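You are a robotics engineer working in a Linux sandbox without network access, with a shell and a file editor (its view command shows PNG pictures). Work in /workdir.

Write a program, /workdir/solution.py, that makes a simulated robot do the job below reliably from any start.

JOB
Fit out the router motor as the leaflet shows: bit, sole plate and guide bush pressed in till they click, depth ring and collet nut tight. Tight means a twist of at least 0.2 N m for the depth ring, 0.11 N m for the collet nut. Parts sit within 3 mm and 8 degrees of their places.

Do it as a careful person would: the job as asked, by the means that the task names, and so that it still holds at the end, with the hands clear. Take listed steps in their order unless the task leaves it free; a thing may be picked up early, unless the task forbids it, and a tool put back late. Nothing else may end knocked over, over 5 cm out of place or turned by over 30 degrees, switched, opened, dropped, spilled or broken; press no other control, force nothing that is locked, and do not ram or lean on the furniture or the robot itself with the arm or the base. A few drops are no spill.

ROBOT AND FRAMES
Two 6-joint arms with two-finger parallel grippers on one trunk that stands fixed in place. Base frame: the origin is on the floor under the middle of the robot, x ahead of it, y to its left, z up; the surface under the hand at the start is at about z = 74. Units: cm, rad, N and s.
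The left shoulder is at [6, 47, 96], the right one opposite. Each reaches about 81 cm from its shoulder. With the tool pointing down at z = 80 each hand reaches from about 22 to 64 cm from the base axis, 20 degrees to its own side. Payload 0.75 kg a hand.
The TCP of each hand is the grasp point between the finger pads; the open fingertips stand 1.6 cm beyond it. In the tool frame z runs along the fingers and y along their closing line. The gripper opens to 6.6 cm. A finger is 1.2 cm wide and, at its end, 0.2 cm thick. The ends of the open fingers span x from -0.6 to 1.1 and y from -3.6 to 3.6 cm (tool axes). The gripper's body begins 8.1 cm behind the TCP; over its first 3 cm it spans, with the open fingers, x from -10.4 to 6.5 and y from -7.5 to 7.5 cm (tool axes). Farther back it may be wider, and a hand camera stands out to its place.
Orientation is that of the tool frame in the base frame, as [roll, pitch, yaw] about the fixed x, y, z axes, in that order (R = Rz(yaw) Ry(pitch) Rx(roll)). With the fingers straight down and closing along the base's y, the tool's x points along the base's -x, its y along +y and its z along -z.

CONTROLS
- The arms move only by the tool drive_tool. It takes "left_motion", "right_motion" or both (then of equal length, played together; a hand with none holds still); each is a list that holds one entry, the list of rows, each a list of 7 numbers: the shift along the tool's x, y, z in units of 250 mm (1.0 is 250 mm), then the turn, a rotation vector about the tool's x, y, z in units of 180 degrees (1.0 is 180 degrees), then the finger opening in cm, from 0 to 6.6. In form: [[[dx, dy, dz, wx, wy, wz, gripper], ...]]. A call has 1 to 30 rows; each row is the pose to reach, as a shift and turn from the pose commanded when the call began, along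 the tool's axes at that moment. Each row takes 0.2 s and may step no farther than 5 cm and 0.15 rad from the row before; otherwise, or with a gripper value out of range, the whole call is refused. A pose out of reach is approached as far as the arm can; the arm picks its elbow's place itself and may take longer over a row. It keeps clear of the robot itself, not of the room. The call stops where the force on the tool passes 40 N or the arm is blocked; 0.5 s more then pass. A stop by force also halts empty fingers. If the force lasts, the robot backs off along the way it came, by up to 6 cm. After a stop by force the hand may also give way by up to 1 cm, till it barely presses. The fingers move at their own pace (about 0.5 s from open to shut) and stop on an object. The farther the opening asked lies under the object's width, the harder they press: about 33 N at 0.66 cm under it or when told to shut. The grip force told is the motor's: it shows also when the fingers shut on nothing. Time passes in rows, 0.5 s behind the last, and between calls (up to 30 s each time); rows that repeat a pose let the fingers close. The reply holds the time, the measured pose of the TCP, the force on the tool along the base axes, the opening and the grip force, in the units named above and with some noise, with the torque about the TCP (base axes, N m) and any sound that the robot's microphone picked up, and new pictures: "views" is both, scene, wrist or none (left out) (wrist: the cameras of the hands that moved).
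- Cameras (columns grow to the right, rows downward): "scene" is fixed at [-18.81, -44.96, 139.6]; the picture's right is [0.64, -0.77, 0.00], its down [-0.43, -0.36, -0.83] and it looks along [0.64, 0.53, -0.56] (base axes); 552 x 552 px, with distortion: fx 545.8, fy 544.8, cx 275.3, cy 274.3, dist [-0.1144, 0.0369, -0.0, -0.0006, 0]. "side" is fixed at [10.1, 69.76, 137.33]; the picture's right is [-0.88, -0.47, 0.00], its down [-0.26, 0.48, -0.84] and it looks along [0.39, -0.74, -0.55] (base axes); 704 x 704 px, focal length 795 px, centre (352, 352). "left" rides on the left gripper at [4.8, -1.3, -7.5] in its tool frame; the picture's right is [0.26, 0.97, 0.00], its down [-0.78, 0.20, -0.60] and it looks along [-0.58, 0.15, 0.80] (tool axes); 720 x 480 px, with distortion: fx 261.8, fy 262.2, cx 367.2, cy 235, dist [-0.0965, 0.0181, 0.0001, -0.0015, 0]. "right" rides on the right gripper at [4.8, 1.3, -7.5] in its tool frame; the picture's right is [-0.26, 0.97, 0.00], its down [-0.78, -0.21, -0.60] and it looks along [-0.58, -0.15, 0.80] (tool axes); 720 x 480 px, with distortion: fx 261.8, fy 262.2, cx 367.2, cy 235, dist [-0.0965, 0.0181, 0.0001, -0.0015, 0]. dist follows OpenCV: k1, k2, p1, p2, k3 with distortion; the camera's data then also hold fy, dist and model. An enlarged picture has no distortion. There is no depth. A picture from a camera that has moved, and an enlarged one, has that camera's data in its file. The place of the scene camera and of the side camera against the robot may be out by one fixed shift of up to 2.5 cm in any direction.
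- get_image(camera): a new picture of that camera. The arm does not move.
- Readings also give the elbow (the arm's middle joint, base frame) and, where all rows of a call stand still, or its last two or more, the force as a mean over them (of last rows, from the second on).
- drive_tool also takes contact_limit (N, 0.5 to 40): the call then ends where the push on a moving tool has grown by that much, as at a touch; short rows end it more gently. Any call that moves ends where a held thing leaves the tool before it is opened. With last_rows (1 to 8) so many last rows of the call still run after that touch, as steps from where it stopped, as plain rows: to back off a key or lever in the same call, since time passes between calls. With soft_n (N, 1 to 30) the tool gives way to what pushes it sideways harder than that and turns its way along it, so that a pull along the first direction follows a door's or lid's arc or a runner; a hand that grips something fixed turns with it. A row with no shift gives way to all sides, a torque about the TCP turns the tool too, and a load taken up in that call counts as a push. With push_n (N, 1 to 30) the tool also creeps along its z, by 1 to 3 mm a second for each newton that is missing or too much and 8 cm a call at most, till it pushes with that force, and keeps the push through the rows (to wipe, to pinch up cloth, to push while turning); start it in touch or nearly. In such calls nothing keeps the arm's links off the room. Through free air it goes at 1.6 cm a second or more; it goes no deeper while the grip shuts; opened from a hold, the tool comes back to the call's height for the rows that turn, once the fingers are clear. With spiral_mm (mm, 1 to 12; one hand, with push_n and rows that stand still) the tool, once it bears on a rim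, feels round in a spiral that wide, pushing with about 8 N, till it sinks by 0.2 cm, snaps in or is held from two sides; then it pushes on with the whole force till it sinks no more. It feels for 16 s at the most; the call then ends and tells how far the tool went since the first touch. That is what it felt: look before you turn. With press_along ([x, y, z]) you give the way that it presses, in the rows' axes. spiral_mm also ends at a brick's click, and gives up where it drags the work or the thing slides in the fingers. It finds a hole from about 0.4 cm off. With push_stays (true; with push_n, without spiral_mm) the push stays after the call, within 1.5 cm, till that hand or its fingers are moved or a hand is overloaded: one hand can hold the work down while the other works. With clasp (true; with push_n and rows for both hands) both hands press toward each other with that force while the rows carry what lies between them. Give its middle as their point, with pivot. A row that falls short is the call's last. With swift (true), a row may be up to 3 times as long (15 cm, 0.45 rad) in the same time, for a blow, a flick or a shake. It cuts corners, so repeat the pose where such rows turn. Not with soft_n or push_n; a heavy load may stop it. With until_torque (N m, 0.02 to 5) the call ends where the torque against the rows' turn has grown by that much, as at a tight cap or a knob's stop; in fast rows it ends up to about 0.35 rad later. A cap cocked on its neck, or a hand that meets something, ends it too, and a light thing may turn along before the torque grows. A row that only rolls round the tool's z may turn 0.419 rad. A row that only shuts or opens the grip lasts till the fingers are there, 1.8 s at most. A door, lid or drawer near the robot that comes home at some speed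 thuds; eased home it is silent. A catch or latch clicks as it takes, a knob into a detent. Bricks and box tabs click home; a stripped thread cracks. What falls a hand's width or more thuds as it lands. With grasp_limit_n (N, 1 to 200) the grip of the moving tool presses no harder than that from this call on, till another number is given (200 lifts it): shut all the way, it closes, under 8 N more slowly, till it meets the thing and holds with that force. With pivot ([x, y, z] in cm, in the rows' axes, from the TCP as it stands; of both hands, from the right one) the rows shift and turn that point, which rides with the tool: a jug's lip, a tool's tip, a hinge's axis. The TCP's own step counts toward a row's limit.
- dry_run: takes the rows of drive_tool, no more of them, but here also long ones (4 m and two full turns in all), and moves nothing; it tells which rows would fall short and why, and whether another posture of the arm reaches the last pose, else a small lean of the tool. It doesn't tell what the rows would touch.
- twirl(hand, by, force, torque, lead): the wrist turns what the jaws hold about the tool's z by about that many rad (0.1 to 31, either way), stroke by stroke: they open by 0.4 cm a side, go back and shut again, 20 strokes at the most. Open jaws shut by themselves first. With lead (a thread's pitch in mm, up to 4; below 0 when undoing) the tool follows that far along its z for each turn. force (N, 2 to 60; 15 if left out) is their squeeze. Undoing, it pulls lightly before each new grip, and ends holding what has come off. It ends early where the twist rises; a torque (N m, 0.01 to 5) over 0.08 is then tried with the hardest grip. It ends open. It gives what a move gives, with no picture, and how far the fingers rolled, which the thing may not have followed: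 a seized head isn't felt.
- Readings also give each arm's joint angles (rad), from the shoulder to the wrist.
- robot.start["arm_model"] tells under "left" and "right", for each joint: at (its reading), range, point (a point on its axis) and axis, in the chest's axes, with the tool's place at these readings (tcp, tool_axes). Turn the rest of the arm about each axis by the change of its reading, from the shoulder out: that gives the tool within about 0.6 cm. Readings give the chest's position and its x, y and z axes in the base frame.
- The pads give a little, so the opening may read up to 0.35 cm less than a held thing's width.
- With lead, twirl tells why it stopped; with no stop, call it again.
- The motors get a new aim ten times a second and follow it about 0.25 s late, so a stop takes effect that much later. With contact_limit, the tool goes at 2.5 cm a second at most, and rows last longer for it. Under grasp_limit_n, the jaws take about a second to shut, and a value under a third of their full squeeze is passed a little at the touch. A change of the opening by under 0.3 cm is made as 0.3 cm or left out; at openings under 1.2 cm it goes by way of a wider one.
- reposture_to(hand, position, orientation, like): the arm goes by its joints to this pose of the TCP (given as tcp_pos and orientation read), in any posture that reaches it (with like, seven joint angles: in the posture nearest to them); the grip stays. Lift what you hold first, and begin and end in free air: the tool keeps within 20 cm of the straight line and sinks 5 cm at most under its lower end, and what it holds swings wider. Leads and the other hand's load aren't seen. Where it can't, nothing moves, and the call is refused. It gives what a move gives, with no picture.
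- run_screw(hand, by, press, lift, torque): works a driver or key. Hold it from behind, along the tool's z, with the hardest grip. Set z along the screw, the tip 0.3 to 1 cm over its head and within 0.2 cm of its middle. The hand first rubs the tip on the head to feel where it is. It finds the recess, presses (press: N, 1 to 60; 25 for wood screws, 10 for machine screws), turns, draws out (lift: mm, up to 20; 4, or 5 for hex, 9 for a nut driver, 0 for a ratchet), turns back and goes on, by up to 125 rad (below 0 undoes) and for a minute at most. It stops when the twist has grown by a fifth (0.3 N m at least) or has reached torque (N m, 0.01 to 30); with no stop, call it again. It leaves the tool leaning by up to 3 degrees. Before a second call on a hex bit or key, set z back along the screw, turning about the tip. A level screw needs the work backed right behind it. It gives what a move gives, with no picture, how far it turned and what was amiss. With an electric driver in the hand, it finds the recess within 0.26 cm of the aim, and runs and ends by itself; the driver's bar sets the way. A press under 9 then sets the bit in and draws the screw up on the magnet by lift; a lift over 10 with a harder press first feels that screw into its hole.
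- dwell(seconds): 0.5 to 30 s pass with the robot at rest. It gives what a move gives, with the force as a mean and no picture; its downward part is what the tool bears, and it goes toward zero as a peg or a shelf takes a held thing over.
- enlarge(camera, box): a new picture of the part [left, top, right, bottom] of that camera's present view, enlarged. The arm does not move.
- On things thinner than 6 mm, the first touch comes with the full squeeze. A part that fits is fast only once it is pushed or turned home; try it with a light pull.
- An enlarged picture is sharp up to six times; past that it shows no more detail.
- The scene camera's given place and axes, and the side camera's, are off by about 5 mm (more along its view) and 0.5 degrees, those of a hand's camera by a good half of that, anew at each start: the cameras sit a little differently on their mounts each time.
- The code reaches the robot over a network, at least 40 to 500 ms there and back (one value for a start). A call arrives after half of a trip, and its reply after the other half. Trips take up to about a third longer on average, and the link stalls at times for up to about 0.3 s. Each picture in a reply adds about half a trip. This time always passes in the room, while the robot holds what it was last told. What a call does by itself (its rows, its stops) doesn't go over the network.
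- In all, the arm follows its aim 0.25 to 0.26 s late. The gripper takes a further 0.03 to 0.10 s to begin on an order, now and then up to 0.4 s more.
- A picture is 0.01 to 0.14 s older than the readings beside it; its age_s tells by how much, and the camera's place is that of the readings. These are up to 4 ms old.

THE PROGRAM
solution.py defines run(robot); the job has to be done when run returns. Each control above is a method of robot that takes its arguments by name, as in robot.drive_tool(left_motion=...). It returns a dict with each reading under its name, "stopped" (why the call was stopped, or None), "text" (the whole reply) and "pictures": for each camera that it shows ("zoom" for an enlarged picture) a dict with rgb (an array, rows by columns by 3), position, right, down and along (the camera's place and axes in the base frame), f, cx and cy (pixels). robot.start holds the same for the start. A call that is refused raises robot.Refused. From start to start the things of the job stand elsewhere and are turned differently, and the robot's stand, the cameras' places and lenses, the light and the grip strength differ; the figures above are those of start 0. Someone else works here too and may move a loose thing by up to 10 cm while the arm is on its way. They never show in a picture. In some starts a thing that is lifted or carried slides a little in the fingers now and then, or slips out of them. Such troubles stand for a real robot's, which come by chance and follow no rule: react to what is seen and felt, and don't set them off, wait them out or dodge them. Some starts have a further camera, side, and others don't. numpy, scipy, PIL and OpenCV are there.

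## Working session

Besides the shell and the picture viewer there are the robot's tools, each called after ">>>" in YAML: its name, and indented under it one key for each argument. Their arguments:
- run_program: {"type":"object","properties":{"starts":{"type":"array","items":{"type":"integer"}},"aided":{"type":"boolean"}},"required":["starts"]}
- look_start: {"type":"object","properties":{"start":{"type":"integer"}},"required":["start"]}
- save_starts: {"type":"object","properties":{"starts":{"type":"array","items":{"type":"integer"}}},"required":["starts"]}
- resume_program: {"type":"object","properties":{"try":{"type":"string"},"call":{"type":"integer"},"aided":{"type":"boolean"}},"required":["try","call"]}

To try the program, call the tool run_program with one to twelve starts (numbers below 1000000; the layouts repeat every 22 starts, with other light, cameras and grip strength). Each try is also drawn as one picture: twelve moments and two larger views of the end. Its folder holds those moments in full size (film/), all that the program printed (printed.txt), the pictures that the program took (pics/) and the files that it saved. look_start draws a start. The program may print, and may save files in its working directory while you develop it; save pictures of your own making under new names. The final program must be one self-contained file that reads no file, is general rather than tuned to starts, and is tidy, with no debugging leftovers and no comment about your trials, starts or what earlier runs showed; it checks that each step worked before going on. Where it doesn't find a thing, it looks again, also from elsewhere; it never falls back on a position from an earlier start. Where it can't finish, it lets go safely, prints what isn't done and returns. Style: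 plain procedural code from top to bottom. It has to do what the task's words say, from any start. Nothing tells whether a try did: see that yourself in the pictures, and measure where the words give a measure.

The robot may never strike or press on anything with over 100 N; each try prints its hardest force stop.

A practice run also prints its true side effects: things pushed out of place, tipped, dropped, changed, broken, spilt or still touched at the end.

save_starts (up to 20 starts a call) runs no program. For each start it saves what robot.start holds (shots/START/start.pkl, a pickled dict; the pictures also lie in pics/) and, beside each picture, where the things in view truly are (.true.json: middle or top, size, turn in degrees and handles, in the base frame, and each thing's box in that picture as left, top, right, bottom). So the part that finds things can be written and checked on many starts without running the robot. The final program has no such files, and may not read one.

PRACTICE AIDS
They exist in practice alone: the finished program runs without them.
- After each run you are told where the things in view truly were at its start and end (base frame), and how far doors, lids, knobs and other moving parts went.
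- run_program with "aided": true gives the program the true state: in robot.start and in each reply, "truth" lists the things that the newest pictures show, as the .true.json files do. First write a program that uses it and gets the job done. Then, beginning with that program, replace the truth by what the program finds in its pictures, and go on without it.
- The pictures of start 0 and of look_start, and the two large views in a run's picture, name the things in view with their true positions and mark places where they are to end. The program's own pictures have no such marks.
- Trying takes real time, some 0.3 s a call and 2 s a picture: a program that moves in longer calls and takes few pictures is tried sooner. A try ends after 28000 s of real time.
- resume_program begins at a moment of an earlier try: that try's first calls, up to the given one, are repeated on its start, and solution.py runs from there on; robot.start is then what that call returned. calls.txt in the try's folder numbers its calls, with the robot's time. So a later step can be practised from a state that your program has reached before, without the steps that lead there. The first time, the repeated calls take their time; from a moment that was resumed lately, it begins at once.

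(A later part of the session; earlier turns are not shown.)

```bash
cd /workdir/dev && cat parts/e_calibrate.py parts/f_survey.py
```

```text
# ---------------------------------------------------------------- calibration

def wake(robot):
    for hand in HANDS:
        picture = robot.start["pictures"][hand]
        matrix = np.array([[picture["f"], 0, picture["cx"]], [0, picture.get("fy", picture["f"]), picture["cy"]], [0, 0, 1]])
        arms[hand] = Record(offset=np.zeros(6), sag=SAG, drag=DRAG, grip=OPEN, load=None, mount_error=np.zeros(6),
                            mount=inv(read_pose(robot.start, hand)) @ camera_pose(picture),
                            lens=(matrix, np.array(picture.get("dist", np.zeros(5)), float)))
    things["trunk"] = np.eye(4)
    note(robot.start)
    for hand in HANDS:
        take_command(robot, hand)


def sight_motor(robot, hand, guess, reach):
    """Looks at the motor near a guessed pose. Returns the view, with what it shows, or None."""
    motor = SHAPES["motor"]
    view = look_at(robot, hand, apply(guess, (0, 0, 7)), 11 + reach / 3)
    middle = frame(apply(guess, motor.middle), view.pose[:3, :3])
    ray = spot(middle) - spot(view.pose)
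    options = [frame(farther * ray) @ middle @ turn(Z, roll) @ inv(middle) @ guess
               for farther in (-0.08, 0, 0.08) for roll in (-0.1, -0.05, 0, 0.05, 0.1)]
    options = sorted((slide(view, motor, pose, reach, [fingers_in(view)]) for pose in options), key=lambda option: -option[1])
    fits = [fit([view], motor, pose, (2, 2, 2, 0.08, 0.08, 0.08), 24, [fingers_in(view)]) for pose, _ in options[:3]]
    pose, found, spread = max(fits, key=lambda result: result[1])
    view.motor, view.spread = inv(view.pose) @ pose, spread
    return view if found > 0.55 else None


def find_motor(robot, hand):
    """Finds the motor by its orange body, from one lookout after another."""
    for y, yaw, tilt in ((16, -30, 35), (24, -50, 40), (10, 0, 25), (20, -20, 50)):
        travel(robot, hand, joints_for(hand, shift(32, y * SIDE[hand], 104) @ leaning(yaw * DEG * SIDE[hand], tilt * DEG)))
        view = take_view(robot, hand, (0, 0, 720, 480))
        orange = cv2.inRange(cv2.cvtColor(view.image.astype(np.uint8), cv2.COLOR_RGB2HSV), (5, 150, 70), (18, 255, 255))
        _, _, stats, centres = cv2.connectedComponentsWithStats(cv2.morphologyEx(orange, cv2.MORPH_OPEN, np.ones((3, 3))))
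        places = [on_level(view, centres[k], 80.5) for k in 1 + np.argsort(-stats[1:, cv2.CC_STAT_AREA])[:5]]
        for x, y, _ in sorted(places, key=lambda place: abs(place[1]))[:3]:
            sighting = sight_motor(robot, hand, shift(x, y, 74), 5)
            if sighting:
                return sighting
    return None


def adjust(sightings):
    """Finds the joint offsets, camera mounts and motor pose that explain all sightings of the motor."""
    pivot = frame(SHAPES["motor"].middle)
    doubts = np.r_[np.tile(np.r_[0.01, 0.01, 0.01, 0.06, 0.02, 0.06, [0.2] * 3, [0.008] * 3], 2), 50, 50, 0.3, 0.05]
    weights = [np.linalg.cholesky(inv(view.spread + np.diag(np.square([0.07] * 3 + [0.003] * 3)))).T for view in sightings]

    def misses(values):
        for hand, own in zip(HANDS, values[:24].reshape(2, 12)):
            arms[hand].q += own[:6] - arms[hand].offset
            arms[hand].offset, arms[hand].mount_error = own[:6].copy(), own[6:].copy()
        fitted["motor"] = shift(*values[24:27] + (48, 0, 74)) @ turn(Z, values[27])
        return np.concatenate([values / doubts] + [weight @ vector_of(inv(fitted["motor"] @ pivot) @ place_view(view).pose @ view.motor @ pivot)
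                                                   for view, weight in zip(sightings, weights)])

    misses(least_squares(misses, np.zeros(28), x_scale=doubts, loss="soft_l1", f_scale=2.5).x)


def calibrate(robot):
    """Views the motor from several postures of each arm, to learn where hands and cameras truly are."""
    sightings = []
    for hand in HANDS:
        park(robot, OTHER[hand])
        first = find_motor(robot, hand)
        if not first:
            return False
        sightings.append(first)
        adjust(sightings)
        for yaw, tilt, roll, away in ((0, 28, 55, 24), (0, 28, -55, 24), (-35, 52, 0, 21), (35, 52, 0, 21), (0, 42, 0, 16), (45, 66, 0, 20)):
            middle = apply(fitted["motor"], (0, 0, 8))
            extra = np.arange(0, 13, 3)
            poses = frame(middle) @ leaning(bearing(hand, middle) + yaw * DEG * SIDE[hand], tilt * DEG) @ turn(Z, roll * DEG) @ shift(z=-away - extra)
            options = joints_for(hand, poses)
            options = options[reachable(options) & (room(hand, options) > 3) & (spot(poses)[:, 2] > 91)]
            if len(options) and travel(robot, hand, options[0]):
                view = sight_motor(robot, hand, fitted["motor"], 4)
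                if view:
                    sightings.append(view)
                    adjust(sightings)
    return all(sum(view.hand == hand for view in sightings) >= 3 for hand in HANDS)


# ---------------------------------------------------------------- finding the parts

CELL = 0.2
MAP_X, MAP_Y = np.arange(18, 92, CELL), np.arange(-52, 56, CELL)
FOOT = {"sole": 1.4, "bit": 0.4, "shield": 0.5}       # above the bench, in rest or block
HEADINGS = range(0, 180, 10)
SOUGHT = {    # the levels of the map that show a thing, the headings tried there, and the turns that they leave open
    "block": ((0.3, 1.1), HEADINGS, (0, 180)), "sole": ((1.7,), HEADINGS, (0,)), "ring": ((0.3, 1.1), (0,), (0,)),
    "base": ((1.7, 3.9, 8.85), HEADINGS, (0, 180)), "nut": ((0.3, 1.1, 1.7), (0,), (0,)), "bush": ((0.3, 1.1), (0,), (0,)),
    "collet": ((0.3, 1.1, 1.7), (0,), (0,))}
LOOKOUTS = ((30, 20, -10, 0), (30, 20, -10, 28), (48, 26, -90, 25), (48, 28, -90, 0), (48, 42, -80, -8), (40, 40, 0, 15))
IN_BLOCK = {"bit": np.eye(4), "shield": shift(y=-5.1) @ turn(Z, np.pi / 2)}
STANDING = (0.6, 0.6, 0.1, 0.005, 0.005, 0.15)        # the doubt about the pose of a thing on the bench
SURE, FAINT = 0.72, 0.5                               # the share of its outline by which a thing is known, or known again
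bench = Record(clear=None)    # for each cell of the map, how far it is from anything but bare bench


def bare_bench(views):
    """For each view of one camera, which pixels show the green bench."""
    hues = [cv2.medianBlur(np.log((view.image[..., 1:2] + 4) / (view.image[..., ::2] + 4))[..., [0, 1, 1]], 5)[..., :2] for view in views]
    samples = np.vstack([hue[::8, ::8].reshape(-1, 2) for hue in hues])
    green = np.median(samples[samples[:, 0] > 0.6 * np.percentile(samples[:, 0], 90)], axis=0)
    masks = []
    for view, hue in zip(views, hues):
        mask = (norm(hue - green, axis=2) < 0.17).astype(np.float32)
        usual = cv2.blur(view.image[..., 1] * mask, (61, 61)) / (cv2.blur(mask, (61, 61)) + 1e-6)
        masks.append(mask * (view.image[..., 1] > 0.68 * usual))
    return masks


def filled(views, masks, height):
    """For each cell of the map, how surely it is filled at this height: no view looks through it to the bench."""
    cells = np.stack(np.meshgrid(MAP_X, MAP_Y, bench_height() + height, indexing="ij"), -1)[:, :, 0]
    through = seen = 0
    for view, mask in zip(views, masks):
        at = pixels(view, cells).astype(np.float32)
        through = through + cv2.remap(mask, at, None, cv2.INTER_LINEAR)
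        seen = seen + cv2.remap(np.ones_like(mask), at, None, cv2.INTER_LINEAR)
    return np.exp(-3 * through / (seen + 0.01))


def cell_at(points):
    rows, columns = np.round((points[..., 0] - MAP_X[0]) / CELL), np.round((points[..., 1] - MAP_Y[0]) / CELL)
    return np.clip(rows, 0, len(MAP_X) - 1).astype(int), np.clip(columns, 0, len(MAP_Y) - 1).astype(int)


def place_leaflet(occupied):
    """Finds the leaflet's stand behind the motor, and the wall behind that, by their footprints."""
    front = np.array([(-9.65, y, 0) for y in np.linspace(-20, 20, 21)])
    ends = np.array([(x, y, 0) for x in np.linspace(-8, 0, 5) for y in (-21, 21)])
    inward = np.vstack([np.tile((1, 0, 0), (len(front), 1)), -np.sign(ends) * (0, 1, 0)])
    x, y, yaw = grid(np.arange(14, 30, 0.7), np.arange(-18, 18, 0.7), np.arange(-12, 13, 2) * DEG)
    poses = fitted["motor"] @ shift(x, y) @ turn(Z, yaw)
    inside, outside = (occupied[cell_at(apply(poses, np.vstack([front, ends]) + step * inward))].mean(1) for step in (0.6, -0.6))
    things["leaflet"] = poses[np.argmax(inside - outside)]
    things["wall"] = shift(MAP_X[np.flatnonzero(occupied.mean(1) < 0.7).max()], 0, bench_height())


def screens_for(view, name):
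    """What may hide the named thing in a view."""
    return [fingers_in(view)] + [(SHAPES[other], pose) for other, pose in {**things, **fitted}.items() if other not in (name, "wall", "trunk")]


def match(views, name, poses, doubt, reach=12):
    """Fits a thing from each of the poses in the views that show it best. Returns the best score and pose."""
    shape, middle = SHAPES[name], apply(poses[0], SHAPES[name].middle)

    def worth(view):
        inside = (abs(pixels(view, middle) - (360, 240)) < (350, 230)).all()
        return inside and len(edges_in_view(view, shape, poses[0], screens_for(view, name))[0])

    views = [view for view in sorted(views, key=worth, reverse=True)[:3] if worth(view)]
    if not views:
        return 0.0, poses[0]
    results = []
    for pose in poses:
        fits = [fit([view], shape, pose, doubt, reach, screens_for(view, name)) for view in views]
        results.append((np.mean([found for _, found, _ in fits]), max(fits, key=lambda result: result[1])[0]))
    return max(results, key=lambda result: result[0])


def standing(pose, name):
    """The pose of a thing that stands upright where the given pose is."""
    return shift(pose[0, 3], pose[1, 3], bench_height() + FOOT.get(name, 0)) @ turn(Z, yaw_of(pose))


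def likely_places(fills, name, count):
    """The poses at which the map, level by level, looks most like the thing with free space round it."""
    shape, (levels, yaws, _) = SHAPES[name], SOUGHT[name]
    span = np.arange(-int(shape.size / CELL) - 7, int(shape.size / CELL) + 8) * CELL
    poses, responses = standing(np.eye(4), name) @ turn(Z, np.array(yaws) * DEG), 0
    for level in levels:
        cells = np.stack(np.meshgrid(span, span, bench_height() + level, indexing="ij"), -1).reshape(-1, 3)
        away = np.array([distances(shape, apply(inv(pose), cells)).reshape(len(span), -1) for pose in poses])
        inside, around = away < 0.05, (away > 0.3) & (away < 1.2)
        responses += np.array([cv2.filter2D(fills[level], -1, a / a.sum() - b / b.sum()) for a, b in zip(inside, around)])
    best, places = responses.max(0), []
    for _ in range(8 * count):
        row, column = np.unravel_index(best.argmax(), best.shape)
        place = shift(MAP_X[row], MAP_Y[column]) @ poses[responses[:, row, column].argmax()]
        cv2.circle(best, (int(column), int(row)), int(shape.size / 2 / CELL) + 3, -9, -1)
        if room_for(np.vstack([spot(place), apply(place, shape.corners)]), 0.0, (name,)) > -0.2:
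            places.append(place)
    return places[:count]


def identify(views, wanted):
    """Maps the bench from views of both cameras. Returns, for each wanted thing, its likely places with their scores."""
    views = sorted(views, key=lambda view: view.hand)
    masks = sum((bare_bench([view for view in views if view.hand == hand]) for hand in HANDS), [])
    fills = {level: filled(views, masks, level) for level in (0.3, 1.1, 1.7, 3.9, 8.85)}
    bench.clear = cv2.distanceTransform((np.minimum(fills[0.3], fills[1.1]) < 0.6).astype(np.uint8), cv2.DIST_L2, 3) * CELL
    place_leaflet(fills[0.3] > 0.7)
    options = {name: [] for name in SOUGHT if name in wanted}
    for name, found in options.items():
        for place in likely_places(fills, name, 6):
            score, pose = match(views, name, place @ turn(Z, np.array(SOUGHT[name][2]) * DEG), STANDING)
            found.append((score, standing(pose, name)))
            if score > SURE:
                things[name] = standing(pose, name)
                break
    return options


def viewpoint(hand, point, distances=(18, 22, 27)):
    """Joint angles from which the hand's camera sees a point on the bench from near by, or None."""
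    yaw, tilt, away = grid(bearing(hand, point) + np.arange(-90, 91, 30) * DEG, np.array([0, 15, 30]) * DEG, distances)
    tools = leaning(yaw, tilt)
    sight = (tools @ arms[hand].mount)[:, :3, Z] + (0, 0, -0.4)
    tools[:, :3, 3] = point - away[:, None] * sight / norm(sight, axis=1)[:, None] - spot(tools @ arms[hand].mount)
    options = joints_for(hand, tools)
    costs = np.where(reachable(options) & (room(hand, options, OPEN, alone=True) > 3), strain(options) + away / 10, np.inf)
    return options[costs.argmin()] if np.isfinite(costs.min()) else None


def inspect(robot, name, pose):
    """Goes for a close look at a thing that may stand at the pose. Returns the score and its pose."""
    middle = apply(pose, SHAPES[name].middle)
    for hand in sorted(HANDS, key=lambda hand: norm(middle - shoulder(hand))):
        q = viewpoint(hand, middle)
        if q is not None and reach_for(robot, hand, q, OPEN):
            view = look_at(robot, hand, middle, SHAPES[name].size + 1.5)
            start = slide(view, SHAPES[name], pose, 1, screens_for(view, name))[0]
            score, pose = match([view], name, [start], STANDING)
            return score, standing(pose, name)
    return 0.0, pose


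def survey(robot, wanted):
    """Looks the bench over from above and notes where the wanted things stand."""
    views = []
    for hand in HANDS[::-1]:
        park(robot, OTHER[hand])
        open_to(robot, hand, OPEN)
        for x, y, yaw, tilt in LOOKOUTS:
            q = joints_for(hand, shift(x, y * SIDE[hand], 106) @ leaning(yaw * DEG * SIDE[hand], tilt * DEG))
            if reachable(q) and travel(robot, hand, q):
                views += [take_view(robot, hand, window) for window in ((0, 0, 360, 240), (360, 0, 720, 240))]
    for name in wanted:
        things.pop(name, None)
    for name, options in identify(views, wanted).items():
        for _, pose in sorted(options, key=lambda option: -option[0])[:3]:
            if name not in things:
                score, pose = inspect(robot, name, pose)
                if score > SURE - 0.05:
                    things[name] = pose
    if "sole" in things and "rest" not in things:
        things["rest"] = standing(things["sole"], "rest")
    if "block" in things:
        for name, place in IN_BLOCK.items():
            if name in wanted:
                things[name] = standing(things["block"] @ place, name)
```

```bash
cd /workdir/dev && cat parts/g_plan.py
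```

```text
# ---------------------------------------------------------------- choosing grips
# The motor is beyond the reach of an upright hand, so each part is taken with the lean that its seat needs.

def touches(height, tilts, headings=(0,), pasts=(0,), creep=0.0):
    """Tool poses in a part's frame, with the fingertips' lower corner at the height and so far past the middle."""
    heading, past, tilt = grid(headings, pasts, tilts)
    return turn(Z, heading * DEG) @ shift(past + creep * (tilt - 30), 0, height) @ leaning(0, tilt * DEG) @ shift(-0.75, 0, -1.6)


def grips(height, tilts, headings=(0,), pasts=(0,)):
    """Like touches, but with the middle of the pads on the part at every tilt."""
    return touches(height, tilts, headings, pasts, 0.018)


ROUND = turn(Z, np.arange(0, 360, 10) * DEG)
TILTS = (10, 20, 30, 35, 40, 45, 50, 55, 60)
# on: what a part sits on; seat: where; alike: the least turn in degrees that leaves it looking the same.
# Heights above the seat: hover, to pass over the rest; entry, where it may first catch; loose, where it is let go.
PARTS = {
    "ring": Record(on="motor", seat=(0, 0, 8.57), alike=10, width=5.9, hover=9.3, entry=5.47, loose=0.65, grips=grips(0.35, TILTS)),
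    "collet": Record(on="motor", seat=(0, 0, 14.86), alike=10, width=1.2, hover=3.2, entry=1.79, loose=0.55, grips=grips(1.65, TILTS)),
    "nut": Record(on="motor", seat=(0, 0, 15.63), alike=10, width=2.65, hover=3.2, entry=1.6, loose=0.45, grips=grips(0.7, TILTS)),
    "bit": Record(on="motor", seat=(0, 0, 14.8), alike=10, width=1.0, hover=4.4, entry=2.85, loose=0.6, grips=grips(4.7, TILTS + (65, 70))),
    "base": Record(on="motor", seat=(0, 0, 9.92), alike=360, width=5.85, hover=12.5, entry=4.12, loose=0.15,
                   grips=np.vstack([touches(3.7, range(45, 71, 5), (0, 180), (-4.1,), 0.125), grips(3.3, range(35, 71, 5), (90, -90))])),
    "shield": Record(on="base", seat=(-2.475, 0, 4.13), alike=180, width=0.3, hover=6.4, entry=4.94, loose=1.5,
                     grips=grips(3.8, TILTS + (65, 70), (90,), (0, -1.3))),
    "sole": Record(on="base", seat=(0, 0, 9.05), alike=180, width=5.82, hover=3.2, entry=0.55, loose=0.2,
                   grips=touches(0.25, TILTS, (90,), (0, -1.5))),
    "bush": Record(on="sole", seat=(0, 0, 0.4), alike=10, width=1.7, hover=3.2, entry=1.82, loose=0.1, grips=grips(0.75, TILTS)),
}
SCREWED = {    # the thread's pitch, the twist (N m) that shows it has come home, and the grips for turning
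    "ring": Record(pitch=0.3, twist=0.5, grips=grips(0.3, range(30, 61, 5), pasts=(0.35,))),
    "nut": Record(pitch=0.125, twist=0.4, grips=grips(0.5, range(30, 61, 5), pasts=(0.35,)))}
PRESSED = {    # the height of the face that is pressed, and the opening of the fingers for it
    "bit": Record(face=6.4, opening=0.0), "sole": Record(face=0.77, opening=3.6), "bush": Record(face=0.39, opening=2.05)}
AT_BENCH = ((0, 0), (0, 2.5), (0, 6), (3, 0))    # how far up and how far back the tool goes from a grip on the bench


def seat_of(name):
    return fitted[PARTS[name].on] @ frame(PARTS[name].seat)


def gape(name):
    return min(OPEN, PARTS[name].width + 1.6)


def effort(hand, tools, ways, opening, name):
    """What it costs to work on the named part from each tool pose: strain and nearness. Infinite if it can't be done."""
    q = joints_for(hand, np.stack([shift(z=up) @ tools @ shift(z=-back) for up, back in ways], -3))
    costs = np.where(reachable(q).all(-1), strain(q).mean(-1), np.inf)
    good = np.isfinite(costs)
    if good.any():
        gaps = room(hand, q[good].reshape(-1, 6), opening, (name,), alone=True).reshape(good.sum(), -1).min(1)
        costs[good] += np.where(gaps > 0.1, 2 * np.maximum(1.2 - gaps, 0) ** 2, np.inf)
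    return costs


def best_turns(hand, name, pose, holds, ways, opening):
    """For each way to hold the part at the pose, the least effort, and the pose turned to suit it."""
    poses = pose @ ROUND[::PARTS[name].alike // 10]
    costs = effort(hand, poses[:, None] @ holds, ways, opening, name)
    return costs.min(0), poses[costs.argmin(0)]


def picking(hand, name):
    return best_turns(hand, name, things[name], PARTS[name].grips, AT_BENCH, gape(name))


def fitting(hand, name, holds):
    part = PARTS[name]
    costs, seats = best_turns(hand, name, seat_of(name), holds, ((part.loose, 0), (part.hover, 0), (part.loose, 3)), part.width + 0.3)
    off_centre = norm((holds @ shift(0.75, 0, 1.6))[:, :2, 3], axis=1)
    upright = np.maximum(-holds[:, 2, 2] - np.cos(35 * DEG), 0)
    return costs + 0.5 * np.maximum(off_centre - 0.6, 0) + 4 * upright, seats


def free_places(name):
    """Places on the bench with room for the part and the hand, the handiest first."""
    places = shift(*grid(np.arange(30, 60, 2.0), np.arange(-36, 40, 2.0)), bench_height())
    gaps = np.minimum(bench.clear[cell_at(spot(places))], room_for(spot(places)[:, None] + (0, 0, 0.5), 0.0, (name,)))
    gaps -= norm(SHAPES[name].corners[:, :2], axis=1).max()
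    costs = np.where(gaps > 1, np.hypot(places[:, 0, 3] - 42, abs(places[:, 1, 3]) - 18) - 3 * np.minimum(gaps, 4), np.inf)
    chosen = []
    while len(chosen) < 10 and np.isfinite(costs.min()):
        chosen.append(places[costs.argmin()])
        costs[norm(spot(places) - spot(chosen[-1]), axis=1) < 7] = np.inf
    return chosen


def best_place(name, holds):
    """Where to set a part down so that it can be taken anew for fitting.

    Holds gives, for each hand, the ways to hold it and their costs. Returns cost, hand, index of the hold and pose.
    """
    part, best = PARTS[name], (np.inf, None, None, None)
    later = {hand: fitting(hand, name, part.grips)[0] for hand in HANDS}
    for place in free_places(name):
        poses = place @ ROUND
        onward = np.min([later[hand] + effort(hand, poses[:, None] @ part.grips, AT_BENCH, gape(name), name) for hand in HANDS], (0, 2))
        onward = np.tile(onward.reshape(-1, part.alike // 10).min(0), 360 // part.alike)
        for hand, (ways, costs) in holds.items():
            totals = costs + effort(hand, poses[:, None] @ ways, AT_BENCH, gape(name), name) + np.minimum(onward, 50)[:, None]
            turned, hold = np.unravel_index(totals.argmin(), totals.shape)
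            if totals[turned, hold] < best[0]:
                best = totals[turned, hold], hand, hold, poses[turned]
        if best[0] < min(costs.min() for _, costs in holds.values()) + min(costs.min() for costs in later.values()) + 0.7:
            break
    return best


def plan(name):
    """Chooses hand and grip for a part. Where no grip serves both bench and motor, also a place to set it down in between."""
    part, picks = PARTS[name], {hand: picking(hand, name) for hand in HANDS}
    totals = {hand: picks[hand][0] + fitting(hand, name, part.grips)[0] for hand in HANDS}
    hand = min(HANDS, key=lambda hand: totals[hand].min())
    cost, hold, place = totals[hand].min(), totals[hand].argmin(), None
    if cost > 4 and name not in IN_BLOCK:
        detour = best_place(name, {hand: (part.grips, picks[hand][0] + 2) for hand in HANDS})
        if detour[0] < cost:
            cost, hand, hold, place = detour
    return Record(cost=cost, hand=hand, grip=part.grips[hold], pose=picks[hand][1][hold], place=place) if np.isfinite(cost) else None
```

```bash
cd /workdir/dev && cat parts/h_handle.py
```

```text
# ---------------------------------------------------------------- picking up and setting down

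def holding(hand):
    arm = arms[hand]
    if arm.load and arm.opening < 0.3 * PARTS[arm.load[0]].width:
        say('LOST', arm.load[0], pv(tool_at(hand)))  #DEV
        arm.load = None
    return arm.load is not None


def look_again(robot, hand, name, pose, reach):
    """Finds a part that stands before the hand. Returns the share of its outline that shows, and its pose."""
    shape = SHAPES[name]
    view = look_at(robot, hand, apply(pose, shape.middle), shape.size + reach)
    screens = screens_for(view, name)
    pose, found, _ = fit([view], shape, slide(view, shape, pose, reach, screens)[0], (0.3, 0.3, 0.3, 0.005, 0.005, 0.1), 16, screens)
    return found, frame(spot(pose)) @ turn(Z, yaw_of(pose))


def fit_load(hand, views, screens):
    """Finds how the held part lies in the fingers now. Returns whether it shows."""
    arm, (name, held) = arms[hand], arms[hand].load
    shape, tool, pads = SHAPES[name], tool_at(hand), shift(z=1)
    swung = tool @ pads @ turn(Y, np.array([-0.14, 0, 0.14])) @ inv(pads) @ held
    starts = [tool @ held] + [slide(view, shape, pose, 0.8, screens)[0] for view in views for pose in swung]
    fits = [fit(views, shape, start, (0.15, 0.15, 0.15, 0.05, 0.05, 0.05), 24, screens) for start in starts]
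    pose, found, _ = max(fits, key=lambda result: result[1] + 0.03 * (result is fits[0]))
    say('load %.2f (%.2f) open %.2f' % (found, fits[0][1], arm.opening), 'slip', pv(inv(tool @ held) @ pose), 'at', pv(inv(seat_of(name)) @ pose) if len(views) > 1 else '', [(round(v.found, 2), v.moved.round(2)) for v in views if len(views) > 1])  #DEV
    DEV.log.append(dict(kind='measure', views=[v.index for v in views], poses=[v.pose for v in views], name=name, pose=pose, fingers=[(a.opening, tool_at(h)) for h, a in arms.items()], fitted=dict(fitted)))  #DEV
    if found > FAINT:
        arm.load = name, inv(tool) @ pose
    return found > FAINT


def look_at_load(robot, hand):
    name, held = arms[hand].load
    view = look_at(robot, hand, apply(tool_at(hand) @ held, SHAPES[name].middle), SHAPES[name].size + 0.8)
    return fit_load(hand, [view], [fingers_in(view)])


def let_go(robot, hand, name):
    """Opens the fingers just enough and draws them back."""
    arms[hand].load = None
    set_grip(robot, hand, min(OPEN, PARTS[name].width + 0.9))
    go_straight(robot, hand, tool_at(hand) @ shift(z=-3), pace=0.4, free=False)


def pick(robot, name, hand, grip, pose):
    """Takes a part from where it stands and lifts it clear. A part that isn't where it was seen is forgotten."""
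    arm, part = arms[hand], PARTS[name]
    if not reach_for(robot, hand, joints_for(hand, pose @ grip @ shift(z=-6)), gape(name)):
        return False
    for back, reach in ((3, 1.5), (1.2, 0.4)):
        found, seen = look_again(robot, hand, name, pose, reach)
        say('look %.2f' % found, pv(inv(pose) @ seen))  #DEV
        if found < FAINT:
            break
        pose = seen
        go_straight(robot, hand, pose @ grip @ shift(z=-back), pace=0.5)
    else:
        approach(robot, hand, pose @ grip, (pose @ grip)[:3, Z], 0.2)
        set_grip(robot, hand, 0)
        say('gripped %.2f' % arm.opening, DEV.last[hand + '_grasp_force'], pv(inv(pose @ grip) @ tool_at(hand)))  #DEV
        if 0.3 * part.width < arm.opening < part.width + 0.2:
            arm.load = name, inv(tool_at(hand)) @ pose
            go_straight(robot, hand, shift(z=4 if pose[2, 3] < bench_height() + 5 else part.hover) @ tool_at(hand), pace=0.4)
        else:
            set_grip(robot, hand, gape(name))
            go_straight(robot, hand, tool_at(hand) @ shift(z=-3), pace=0.4)
    del things[name]
    if holding(hand):
        look_at_load(robot, hand)
    else:
        go_straight(robot, hand, shift(z=10) @ tool_at(hand))
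    return holding(hand)


def put_down(robot, hand):
    """Stands the held part on the bench, where it can be taken anew."""
    arm, (name, held) = arms[hand], arms[hand].load
    place = best_place(name, {hand: (inv(held)[None], np.zeros(1))})[3]
    if place is not None:
        say('put down at', pv(place))  #DEV
        if reach_for(robot, hand, joints_for(hand, shift(z=2.5) @ place @ inv(held))) and holding(hand):
            look_at_load(robot, hand)
            go_straight(robot, hand, shift(z=1.2) @ place @ inv(arm.load[1]), pace=0.4)
            approach(robot, hand, shift(z=-0.4) @ place @ inv(arm.load[1]))
            say('down', pv(inv(place) @ tool_at(hand) @ arm.load[1]), arm.force)  #DEV
            things[name] = shift(*(spot(tool_at(hand) @ arm.load[1]) - spot(place))[:2]) @ place
            let_go(robot, hand, name)
            go_straight(robot, hand, shift(z=3) @ tool_at(hand))


# ---------------------------------------------------------------- lining up

def stack():
    """The motor with all that is fitted on it, as one shape."""
    edges, solids = [], []
    for name, pose in fitted.items():
        at = inv(fitted["motor"]) @ pose
        edges += [(kind, apply(at, start), *([apply(at, sizes[0])] if kind == "line" else sizes)) for kind, start, *sizes in SHAPES[name].edges]
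        solids += [Record(corners=apply(at, solid.corners), planes=solid.planes @ inv(at), bore=solid.bore, radius=solid.radius,
                          centre=apply(at, (*solid.centre, 0))[:2]) for solid in SHAPES[name].solids]
    return shape(edges, solids)


def both_fingers():
    return [(finger_shape(arm.opening), tool_at(hand)) for hand, arm in arms.items()]


def watch_from(hand, point, work):
    """Joint angles from which a hand sees a point square to the other's view, as that one takes the joint angles in work."""
    other = OTHER[hand]
    yaw, tilt, away = grid(np.arange(-150, 151, 10) * DEG, np.array([40, 50, 60]) * DEG, (17, 20, 24, 29))
    tools = leaning(yaw, tilt)
    sights = leaning(yaw, tilt + 12 * DEG)[:, :3, Z]
    eyes = point - away[:, None] * sights
    tools[:, :3, 3] = eyes - spot(tools @ arms[hand].mount)
    options = joints_for(hand, tools)
    good = np.flatnonzero(reachable(options))
    options, eyes, away, yaw = options[good], eyes[good], away[good], yaw[good]
    points, radii = arm_spheres(hand, options, OPEN)
    gaps = np.min([room(hand, options, OPEN, alone=True)] + [room_between(points, radii, other, q) - 1.5 for q in work], 0)
    centres, sizes = arm_spheres(other, work[0], arms[other].opening)
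    rays = eyes[:, None] + np.linspace(0, 0.85, 12)[:, None] * (point - eyes)[:, None]
    clear = (norm(rays[:, :, None] - centres[sizes > 0], axis=-1) - sizes[sizes > 0]).min((1, 2))
    across = point - spot(tool_at(other, work[0]) @ arms[other].mount)
    costs = strain(options) + away / 10 + 4 * np.cos(yaw - np.arctan2(across[1], across[0])) ** 2 + np.maximum(4 - gaps, 0) ** 2 / 4
    costs = np.where(gaps > 1.5, costs + 20 * (clear < 1.5), np.inf)
    return options[costs.argmin()] if np.isfinite(costs.min()) else None


def view_of_stack(robot, hand, point, radius, screens):
    """A view of the work whose pose is set right by the fitted parts that it shows."""
    view, whole = look_at(robot, hand, point, radius), stack()
    start = slide(view, whole, fitted["motor"], 0.35, screens)[0]
    seen, view.found, _ = fit([view], whole, start, (0.15, 0.15, 0.15, 0.006, 0.006, 0.006), 12, screens)
    view.pose = fitted["motor"] @ inv(seen) @ view.pose
    view.moved = apply(seen @ inv(fitted["motor"]), point) - point
    return view


def measure(robot, hand):
    """Finds the held part against the fitted ones, with both cameras. Returns whether it is still there."""
    if not holding(hand):
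        return False
    name, held = arms[hand].load
    shape, pose = SHAPES[name], tool_at(hand) @ held
    point = (apply(pose, shape.middle) + spot(pose)) / 2 - (0, 0, 0.5)
    views = [view_of_stack(robot, viewer, point, max(shape.size + 0.3, 2.6), both_fingers() + [(shape, pose)]) for viewer in HANDS]
    return fit_load(hand, views, both_fingers() + [(stack(), fitted["motor"])])


def locate(robot, hand, name):
    """Looks how high a part on the motor sits. Returns whether it shows, its height, and where the hand sees the motor shifted to."""
    shape, pose = SHAPES[name], fitted.pop(name)
    view = view_of_stack(robot, hand, apply(pose, shape.middle), max(shape.size + 0.8, 3), both_fingers() + [(shape, pose)])
    screens, height = both_fingers() + [(stack(), fitted["motor"])], pose[2, 3] - seat_of(name)[2, 3]
    fits = [fit([view], shape, shift(z=up - height) @ pose, (0.03, 0.03, 0.3, 0.02, 0.02, 0.001), 12, screens)
            for up in np.arange(0, max(height, 0) + 0.4, 0.15)]
    seen, found, _ = max(fits, key=lambda result: result[1])
    say('locate', name, hand, '%.2f' % found, pv(inv(seat_of(name)) @ seen), round(view.found, 2), view.moved.round(2))  #DEV
    DEV.log.append(dict(kind='measure', views=[view.index], poses=[view.pose], name=name, pose=seen, fingers=[(a.opening, tool_at(h)) for h, a in arms.items()], fitted=dict(fitted)))  #DEV
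    rise = (seen[2, 3] - pose[2, 3]) * (found > FAINT)
    fitted[name] = shift(z=rise) @ pose
    return found > FAINT, height + rise, frame(view.moved)


def insert(robot, hand):
    """Carries the held part over its seat, lines it up and lowers it till it may be let go. Returns whether it got there."""
    arm, name = arms[hand], arms[hand].load[0]
    part, (costs, seats) = PARTS[name], fitting(hand, name, inv(arm.load[1])[None])

    def tool_for(height):
        return seats[0] @ shift(z=height) @ inv(arm.load[1])

    def height():
        return (inv(seats[0]) @ tool_at(hand) @ arm.load[1])[2, 3]

    work = joints_for(hand, np.array([tool_for(up) for up in (part.entry, part.hover, part.loose)]))
    post = watch_from(OTHER[hand], spot(seats[0]) + (0, 0, part.entry), work) if np.isfinite(costs[0]) else None
    say('insert', name, hand, costs, 'heading %.0f' % np.degrees(yaw_of(tool_for(0)) + np.pi), post is not None)  #DEV
    if post is None or not (reach_for(robot, hand, work[1]) and open_to(robot, OTHER[hand], OPEN)
                            and travel(robot, OTHER[hand], post) and measure(robot, hand)):
        return False
    start = part.entry + 1.1
    for _ in range(8):
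        go_straight(robot, hand, tool_for(start), pace=0.4)
        if not measure(robot, hand):
            break
        short = approach(robot, hand, tool_for(max(part.loose, start - 1.7)))
        say('short %.2f' % short, (100 * np.array(DEV.extra['trace'])[-10:, :2]).round().T.tolist(), arm.force)  #DEV
        if short < 0.2 and holding(hand) and height() > part.loose + 0.15:
            approach(robot, hand, tool_for(part.loose), step=0.22)
            say('height %.2f' % height(), arm.force)  #DEV
        if not measure(robot, hand):
            break
        if height() < part.loose + 0.2:
            return True
        start = height() + 0.9
    if holding(hand):
        go_straight(robot, hand, tool_for(part.hover), pace=0.4, free=False)
    return False


# ---------------------------------------------------------------- making fast

def twist_on(hand):
    """The torque with which the hand turns clockwise about the motor's axis."""
    arm = arms[hand]
    return arm.torque[Z] + np.cross(spot(tool_at(hand)) - spot(fitted["motor"]), arm.force)[Z] / 100


def longest_stroke(name):
    """The hand, grip, and first and last heading for the longest easy turn round a part on the motor."""
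    headings, best = np.arange(150, -151, -5) * DEG, (-np.inf, None, None, 0, 0)
    for hand, grip in product(HANDS, SCREWED[name].grips):
        costs = effort(hand, seat_of(name) @ turn(Z, headings) @ grip, ((0, 0), (2, 0)), gape(name), name)
        for first in range(len(headings) - 6):
            for last in range(first + 6, min(first + 25, len(headings))):
                worth = (last - first) / 8 - costs[first:last + 1].max()
                if worth > best[0]:
                    best = worth, hand, grip, headings[first], headings[last]
    return best[1:]


def screw_down(robot, name):
    """Turns a part down its thread, stroke by stroke, till it holds the twist twice running or the fingers skid on it."""
    thread, (hand, grip, first, last) = SCREWED[name], longest_stroke(name)
    height, moved, firm, spare = fitted[name][2, 3] - seat_of(name)[2, 3], np.eye(4), 0, 0

    def tools(heading, up=0.0):
        return moved @ seat_of(name) @ shift(z=height + up) @ turn(Z, heading) @ grip

    say('stroke', hand, np.degrees([np.pi - lean_of(grip), first, last]))  #DEV
    if hand is None or not (park(robot, OTHER[hand]) and reach_for(robot, hand, joints_for(hand, tools(first, 1.4)), gape(name))):
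        return False
    for _ in range(30):
        shows, height, moved = locate(robot, hand, name)
        approach(robot, hand, tools(first), step=0.25)
        gripped = set_grip(robot, hand, 0) > PARTS[name].width - 0.4
        heading, stuck = first, False
        line = 'open %.2f:' % arms[hand].opening  #DEV
        while gripped and heading > last + 0.01 and not stuck:
            near = height / thread.pitch - (first - heading) / (2 * np.pi) < 0.4
            way = np.linspace(heading, max(last, heading - (0.15 if near else 0.45)), 5)[1:]
            heading, path = way[-1], joints_for(hand, tools(way, (way - first) * thread.pitch / (2 * np.pi)))
            gripped = follow(robot, hand, path, free=False, rest=False) and arms[hand].opening > PARTS[name].width - 0.4
            stuck = twist_on(hand) > thread.twist
            line += ' %.2f' % twist_on(hand)  #DEV
        say(line, 'open %.2f' % arms[hand].opening)  #DEV
        rest(robot, hand)
        set_grip(robot, hand, gape(name))
        down = shows and height < 0.06 + 0.2 * thread.pitch
        firm = stuck * (1 + firm * (first - heading < 0.8))
        spare += down * (first - heading)
        if down and (firm >= 2 or spare > 7):
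            break
        way = np.r_[heading, np.linspace(heading, first, 16)]
        follow(robot, hand, joints_for(hand, tools(way, np.r_[1.0, np.full(16, 1.4)])))
    go_straight(robot, hand, shift(z=2) @ tool_at(hand), pace=0.4)
    return down and (firm >= 2 or spare > 7)


def press_home(robot, name, heard):
    """Presses a part down with the fingertips till it clicks; heard is the count of clicks before it was put on."""
    press = PRESSED[name]
    holds = touches(press.face, TILTS, range(0, 360, 15))
    costs = np.array([effort(hand, fitted[name] @ holds, ((0, 0), (2.5, 0)), press.opening, name) for hand in HANDS]) + 2 * holds[:, 2, 2]
    hand, hold = HANDS[costs.min(1).argmin()], holds[costs.min(0).argmin()]
    above = joints_for(hand, shift(z=2.5) @ fitted[name] @ hold)
    say('press', name, hand, costs.min(), np.degrees(np.pi - lean_of(hold)), 'clicks', len(clicks) - heard)  #DEV
    if not (np.isfinite(costs.min()) and reach_for(robot, hand, above, press.opening)):
        return False
    for force in (30, 34, 37, 37, None):
        shows, height, moved = locate(robot, hand, name)
        if force is None or height < 0.28 and len(clicks) > heard:
            break
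        approach(robot, hand, moved @ shift(z=-0.15) @ fitted[name] @ hold, step=0.2)
        bear_down(robot, hand, force)
        go_straight(robot, hand, shift(z=2.5) @ fitted[name] @ hold, pace=0.5, free=False)
    return shows and height < (0.28 if len(clicks) > heard else 0.08)


# ---------------------------------------------------------------- the job

def still_loose():
    return [name for name in ("block", *PARTS) if name not in fitted]


def put_on(robot, name):
    """Brings a part from the bench to its place on the motor. Returns whether it sits there."""
    if name not in things:
        survey(robot, still_loose())
        say('survey', {key: pv(pose)[[0, 1, 5]].tolist() for key, pose in things.items()})  #DEV
    job = plan(name) if name in things else None
    say('PLAN', name, job and ("%.1f" % job.cost, job.hand, 'tilt %.0f' % np.degrees(np.pi - lean_of(job.grip)), 'via bench' * (job.place is not None)))  #DEV
    if not job or not pick(robot, name, job.hand, job.grip, job.pose):
        return False
    if job.place is not None or not insert(robot, job.hand):
        if holding(job.hand):
            put_down(robot, job.hand)
        return False
    height = (tool_at(job.hand) @ arms[job.hand].load[1])[2, 3] - seat_of(name)[2, 3]
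    let_go(robot, job.hand, name)
    fitted[name] = seat_of(name) @ shift(z=height)
    for hand in (OTHER[job.hand], job.hand):
        shows, height, _ = locate(robot, hand, name)
        if shows and height < (PARTS[name].loose + 0.3 if name in SCREWED or name in PRESSED else 0.28):
            return True
    things[name] = fitted.pop(name)
    return False


def fit_part(robot, name):
    """Puts a part on and makes it fast. Returns whether that worked."""
    heard = len(clicks)
    if not any(put_on(robot, name) for _ in range(7)):
        return False
    checkpoint(name + '_on')  #DEV
    if name in SCREWED and not screw_down(robot, name) or name in PRESSED and not press_home(robot, name, heard):
        return False
    fitted[name] = seat_of(name)
    checkpoint(name)  #DEV
    return True


def run(robot):
    wake(robot)
    left = list(PARTS)
    if calibrate(robot):
        say('calibrated', pv(fitted['motor']))  #DEV
        while left and fit_part(robot, left[0]):
            left.pop(0)
    for hand in HANDS:
        if holding(hand):
            put_down(robot, hand)
        park(robot, hand)
    print("Not done: " + ", ".join(left) if left else "The router is fitted out.")
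```

```bash
cd /workdir/dev && cat hooks.py full.py x16.py off.py brief.py t3.py; ls /workdir; ls /workdir/runs 2>/dev/null | tail -5
```

```text
import pickle,time,base64,zlib,copy,re,traceback
np.set_printoptions(suppress=True,precision=3,linewidth=220)
DEV=Record(calls=0,views=[],log=[],truth={},t0=time.time(),now=0,save=True,extra={})
class Spy:
    def __init__(s,robot): s.robot=robot; s.start=robot.start; s.Refused=robot.Refused
    def __getattr__(s,k):
        f=getattr(s.robot,k)
        def g(**kw):
            DEV.calls+=1; r=f(**kw); DEV.now=r.get('time',DEV.now); DEV.last=r
            for t in (r.get('truth') or []): DEV.truth[t['name']]=t
            extra=[l for l in r.get('text','').split('\n') if not re.match(r'(time|left_|right_|chest|stops so far|left joints|right joints)',l)]
            if k!='enlarge' and k!='get_image' and (extra or r.get('stopped')): say('!!',k,extra)
            return r
        return g
LOG=open('log.txt','w')
def say(*a): print('[%d t=%.0f]'%(DEV.calls,DEV.now),*a,file=LOG,flush=True)
def pv(T): v=vector_of(T); return np.r_[v[:3].round(2),np.degrees(v[3:]).round(1)]
_take_view=take_view
def take_view(robot,hand,window):
    v=_take_view(robot,hand,window); v.call=DEV.calls; v.index=len(DEV.views); DEV.views.append(v)
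    if len(DEV.views)>12: old=DEV.views[-13]; DEV.views[-13]=pack(old)
    return v
def pack(v):
    if isinstance(v,dict): return v
    d={k:x for k,x in vars(v).items() if k not in('image','slopes','cache')}
    d['png']=cv2.imencode('.jpg',np.clip(v.image+.5,0,255).astype(np.uint8),[cv2.IMWRITE_JPEG_QUALITY,97,cv2.IMWRITE_JPEG_SAMPLING_FACTOR,cv2.IMWRITE_JPEG_SAMPLING_FACTOR_444])[1]; return d
def checkpoint(tag):
    pickle.dump(dict(arms=arms,things=things,fitted=fitted,clicks=clicks,calls=DEV.calls,clear=None if bench.clear is None else np.minimum(bench.clear*10,255).astype(np.uint8),extra=DEV.extra),open('state_%s.pkl'%tag,'wb')); say('checkpoint',tag)
def restore(robot):
    s=pickle.loads(zlib.decompress(base64.b64decode(STATE))); arms.update(s['arms']); things.update(s['things']); fitted.update(s['fitted']); DEV.calls=s['calls']; bench.clear=None if s['clear'] is None else s['clear']/10; DEV.extra=s['extra']; clicks.extend(s.get('clicks',[]))
    for a in arms.values():
        if not hasattr(a,'sag'): a.sag,a.drag=SAG,DRAG
    things['trunk']=np.eye(4)
    if 'left_tcp_pos' in robot.start: note(robot.start)
def dump():
    pickle.dump(dict(views=[pack(v) for v in DEV.views],log=DEV.log,arms=arms,things=things,fitted=fitted),open('dump.pkl','wb'))
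_run=globals().get('run')
def run(robot):
    robot=Spy(robot)
    try:
        if STATE: restore(robot)
        experiment(robot)
    except Exception: traceback.print_exc(file=__import__('sys').stdout)
    finally: dump(); say('end, real %.0f s'%(time.time()-DEV.t0))
_send=send
def send(robot,hand,commands,**o):
    a=arms[hand]; q0=a.q-a.offset; t0=DEV.now
    r=_send(robot,hand,commands,**o)
    DEV.log.append(dict(kind='send',hand=hand,q0=q0,cmd=joints_for(hand,np.array(commands)),q=a.q-a.offset,force=a.force,torque=a.torque,t0=t0,t=DEV.now,call=DEV.calls,tag=DEV.extra.get('tag'),opening=a.opening))
    return r
def resync(robot,calls):
    DEV.calls=calls; note(robot.dwell(seconds=0.5))
    for h in HANDS: take_command(robot,h)
def twist_about(hand):
    a=arms[hand]; return a.torque[2]+np.cross(spot(tool_at(hand))-spot(fitted['motor']),a.force)[2]/100
def true(robot,name,cam='scene'):
    robot.get_image(camera=cam); t=DEV.truth.get(name); return (t['centre'],t['yaw']) if t else None
def finish(robot,names):
    for name in names:
        ok=fit_part(robot,name); say('FIT',name,ok)
        if not ok: break
    for h in HANDS: park(robot,h)
def experiment(robot): _run(robot)
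def experiment(robot):
    resync(robot,772)
    things['rest']=standing(shift(47.4,30.1),'rest')
    finish(robot,['bush'])
import sys,pickle,re,glob,importlib
sys.path.insert(0,'/workdir/dev')
import sol
from sol import *
from plot import grid as mosaic, plot
import cam
np.set_printoptions(suppress=True,precision=3,linewidth=220)
NAMES={'collet':'collet','base':'router base','shield':'chip shield','ring':'depth ring','nut':'collet nut','bit':'template bit','sole':'sole plate','bush':'guide bush','block':'collet block','leaflet':'leaflet'}
FOOT={'shield':74.5,'bit':74.4,'sole':75.4}
def truth(s):
    th=cam.truth(s%22); out={}
    for k,n in NAMES.items():
        if n in th:
            t=th[n]; out[k]=shift(*t['centre'][:2],FOOT.get(k,74.))@turn(Z,(t['yaw']+90)*DEG)
    return out
def load(run):
    d=pickle.load(open(glob.glob('/workdir/runs/%s/dump.pkl'%run)[0],'rb'))
    for k in ('arms','things','fitted'): getattr(sol,k).clear(); getattr(sol,k).update(d[k])
    V=[]
    for v in d['views']:
        v=Record(**v); v.image=cv2.imdecode(v.png,1).astype(np.float32); v.slopes=None; v.tag=getattr(v,'tag',''); V.append(v)
    return V,d['log']
sol.say=lambda *a:None
def pv(T): v=vector_of(T); return np.r_[v[:3].round(2),np.degrees(v[3:]).round(1)]
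def bgr(v,scale=1): return cv2.resize(np.clip(v.image[:,:,::-1],0,255).astype(np.uint8),None,fx=scale,fy=scale,interpolation=cv2.INTER_CUBIC if scale>1 else cv2.INTER_AREA)
def draw(v,shape,T,screens=(),im=None,scale=1):
    if im is None: im=bgr(v,scale)
    P,uv,n=edges_in_view(v,shape,T,screens)
    if len(uv):
        o,w=changes_across(v,uv,n,4); k=(w*np.exp(-.5*o**2)).sum(1)
        for p,a in zip(uv,k): cv2.circle(im,tuple(int(x) for x in ((p+.5)*scale-.5)*16),16,(0,255,0) if a>.15 else (255,0,255),-1,cv2.LINE_AA,4)
    return im
def save(ims,n,name='a',flip=True): cv2.imwrite('/workdir/tmp/%s.png'%name,mosaic([np.ascontiguousarray(i[::-1,::-1]) if flip else i for i in ims],n))
def show_measures(run,picks,scale=1,raw=False):
    V,log=load(run); ims=[]
    M=[l for l in log if l['kind']=='measure']
    for k in picks:
        l=M[k]; fitted.clear(); fitted.update(l['fitted']); st=stack(); F=[(finger_shape(o),T) for o,T in l['fingers']]
        for i,P in zip(l['views'],l['poses']):
            v=V[i]; v.pose=P
            if raw: ims.append(bgr(v,scale)); continue
            im=draw(v,st,fitted['motor'],F+[(SHAPES[l['name']],l['pose'])],scale=scale)
            ims.append(draw(v,SHAPES[l['name']],l['pose'],F+[(st,fitted['motor'])],im,scale))
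    save(ims,2)
def edge_offsets(run,picks=None,name=None,shape=None,refit=True,reach=8):
    """per-edge signed offsets (cm) between model and picture, by parameter"""
    V,log=load(run); M=[l for l in log if l['kind']=='measure' and (name is None or l['name']==name)]
    out=[]
    for l in (M if picks is None else [M[k] for k in picks]):
        fitted.clear(); fitted.update(l['fitted']); st=stack(); F=[(finger_shape(o),T) for o,T in l['fingers']]
        vs=[]
        for i,P in zip(l['views'],l['poses']): v=V[i]; v.pose=P; vs.append(v)
        out.append((vs,l['pose'],F+[(st,fitted['motor'])]))
    return out
def tune(cases,make,x0,steps,rounds=3):
    x=np.array(x0,float)
    def score(x):
        sh=make(*x); return np.mean([fit(vs,sh,T,(.1,.1,.1,.03,.03,.03),6,sc)[1] for vs,T,sc in cases])
    best=score(x); print(x,best)
    for r in range(rounds):
        for j,st in enumerate(steps):
            for sg in (1,-1):
                while st:
                    y=x.copy(); y[j]+=sg*st/1.6**r; s=score(y)
                    if s>best+1e-4: x,best=y,s
                    else: break
        print(x,best)
    return x
#!/usr/bin/env python
# brief.py RUN [starts]: the notable lines of each try's log
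import sys,glob,re
for d in sorted(glob.glob('/workdir/runs/%s_start*'%sys.argv[1]),key=lambda d:int(d.split('start')[-1])):
    s=d.split('start')[-1]
    if sys.argv[2:] and s not in sys.argv[2:]: continue
    L=open(d+'/log.txt').read().splitlines(); print('==',s,int(s)%22,open(d+'/printed.txt').read().strip()[-300:],L[-1])
    out=[]; surveys=0
    for l in L:
        n=l.split(' ')[0][1:]; b=l.split('] ',1)[-1]
        if b.startswith('PLAN'): m=re.sub(r"[(),']|tilt ",'',b[5:]); out.append('\n  @%s %s'%(n,m.strip()))
        elif b.startswith('survey'):
            surveys+=1; miss=[k for k in ('block','sole','ring','base','nut','bush','collet') if "'%s'"%k not in b]
            out.append('\n  @%s SURVEY%s'%(n,' missing %s'%miss if surveys==1 and miss else ''))
        elif b.startswith('!!') and 'snap' not in b: out.append('{@%s %s}'%(n,b[3:130]))
        elif b.startswith(('LOST','NO WAY','put down')): out.append('{@%s %s}'%(n,b[:70]))
        elif b.startswith('look') and float(b.split()[1])<.6: out.append('{@%s %s}'%(n,b[:9]))
        elif b.startswith('short') and float(b.split()[1])>.2: out.append('{@%s %s}'%(n,b[:10]))
        elif b.startswith('load'):
            v=[float(x) for x in re.search(r'slip \[(.*?)\]',b).group(1).split()]
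            if float(b.split()[1])<.56 or max(map(abs,v[:3]))>.33 or max(map(abs,v[3:]))>2.5: out.append('{@%s load %s slip %s}'%(n,b.split()[1],v))
        elif b.startswith('locate') and float(b.split()[3])<.54: out.append('{@%s %s}'%(n,' '.join(b.split()[:4])))
        elif b.startswith('pressed'): out.append('p%.0f'%float(re.search(r'\[(.*?)\]',b).group(1).split()[2]))
        elif b.startswith('open '): out.append('%.1f'%max([float(x) for x in b.split(':')[1].split('open')[0].split()] or [-1]))
    txt=' '.join(out)
    print(re.sub(r'\n  @\d+ (\w+) [\d.]+ (\w)\w+ (\d+) (?=\n|$|p\d\d (?:\n|$))',r' \1:\2\3 ',txt))
from off import *
import time
load('010_start7')
J=pickle.load(open('/workdir/tmp/jigs.pkl','rb'))
def setup(s):
    things.clear(); fitted.clear(); things.update(truth(s))
    fitted['motor']=shift(J[s][0]-.3,J[s][1],74)
    things.setdefault('leaflet',fitted['motor']@shift(18,0))
    things['trunk']=np.eye(4); things['wall']=shift(things['leaflet'][0,3]+11,0,74)
    things['rest']=standing(things['sole'],'rest')
    bench.clear=np.minimum(np.maximum(MAP_X-(J[s][0]-22),0),9)[:,None]+0*MAP_Y
def d(p): return '%s%2.0f/%.1f'%(p.hand[0],np.degrees(np.pi-lean_of(p.grip)),p.cost)
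if __name__=='__main__':
  for s in (map(int,sys.argv[1:]) if sys.argv[1:] else range(22)):
    setup(s); out=''; t=time.time()
    for name in PARTS:
        p=plan(name); out+=' %s:'%name
        if p and p.place is not None:
            out+=d(p)+'>(%.0f,%.0f,%.0f)>'%(*spot(p.place)[:2],np.degrees(yaw_of(p.place))); things[name]=p.place; p=plan(name)
        out+=d(p) if p else '------'
        fitted[name]=seat_of(name); del things[name]
    print('%2d'%s,out,'%.0fs'%(time.time()-t),flush=True)
dev
pics
runs
shots
solution.py
start0
tmp
036_start5
036_start6
036_start7
036_start8
036_start9
```

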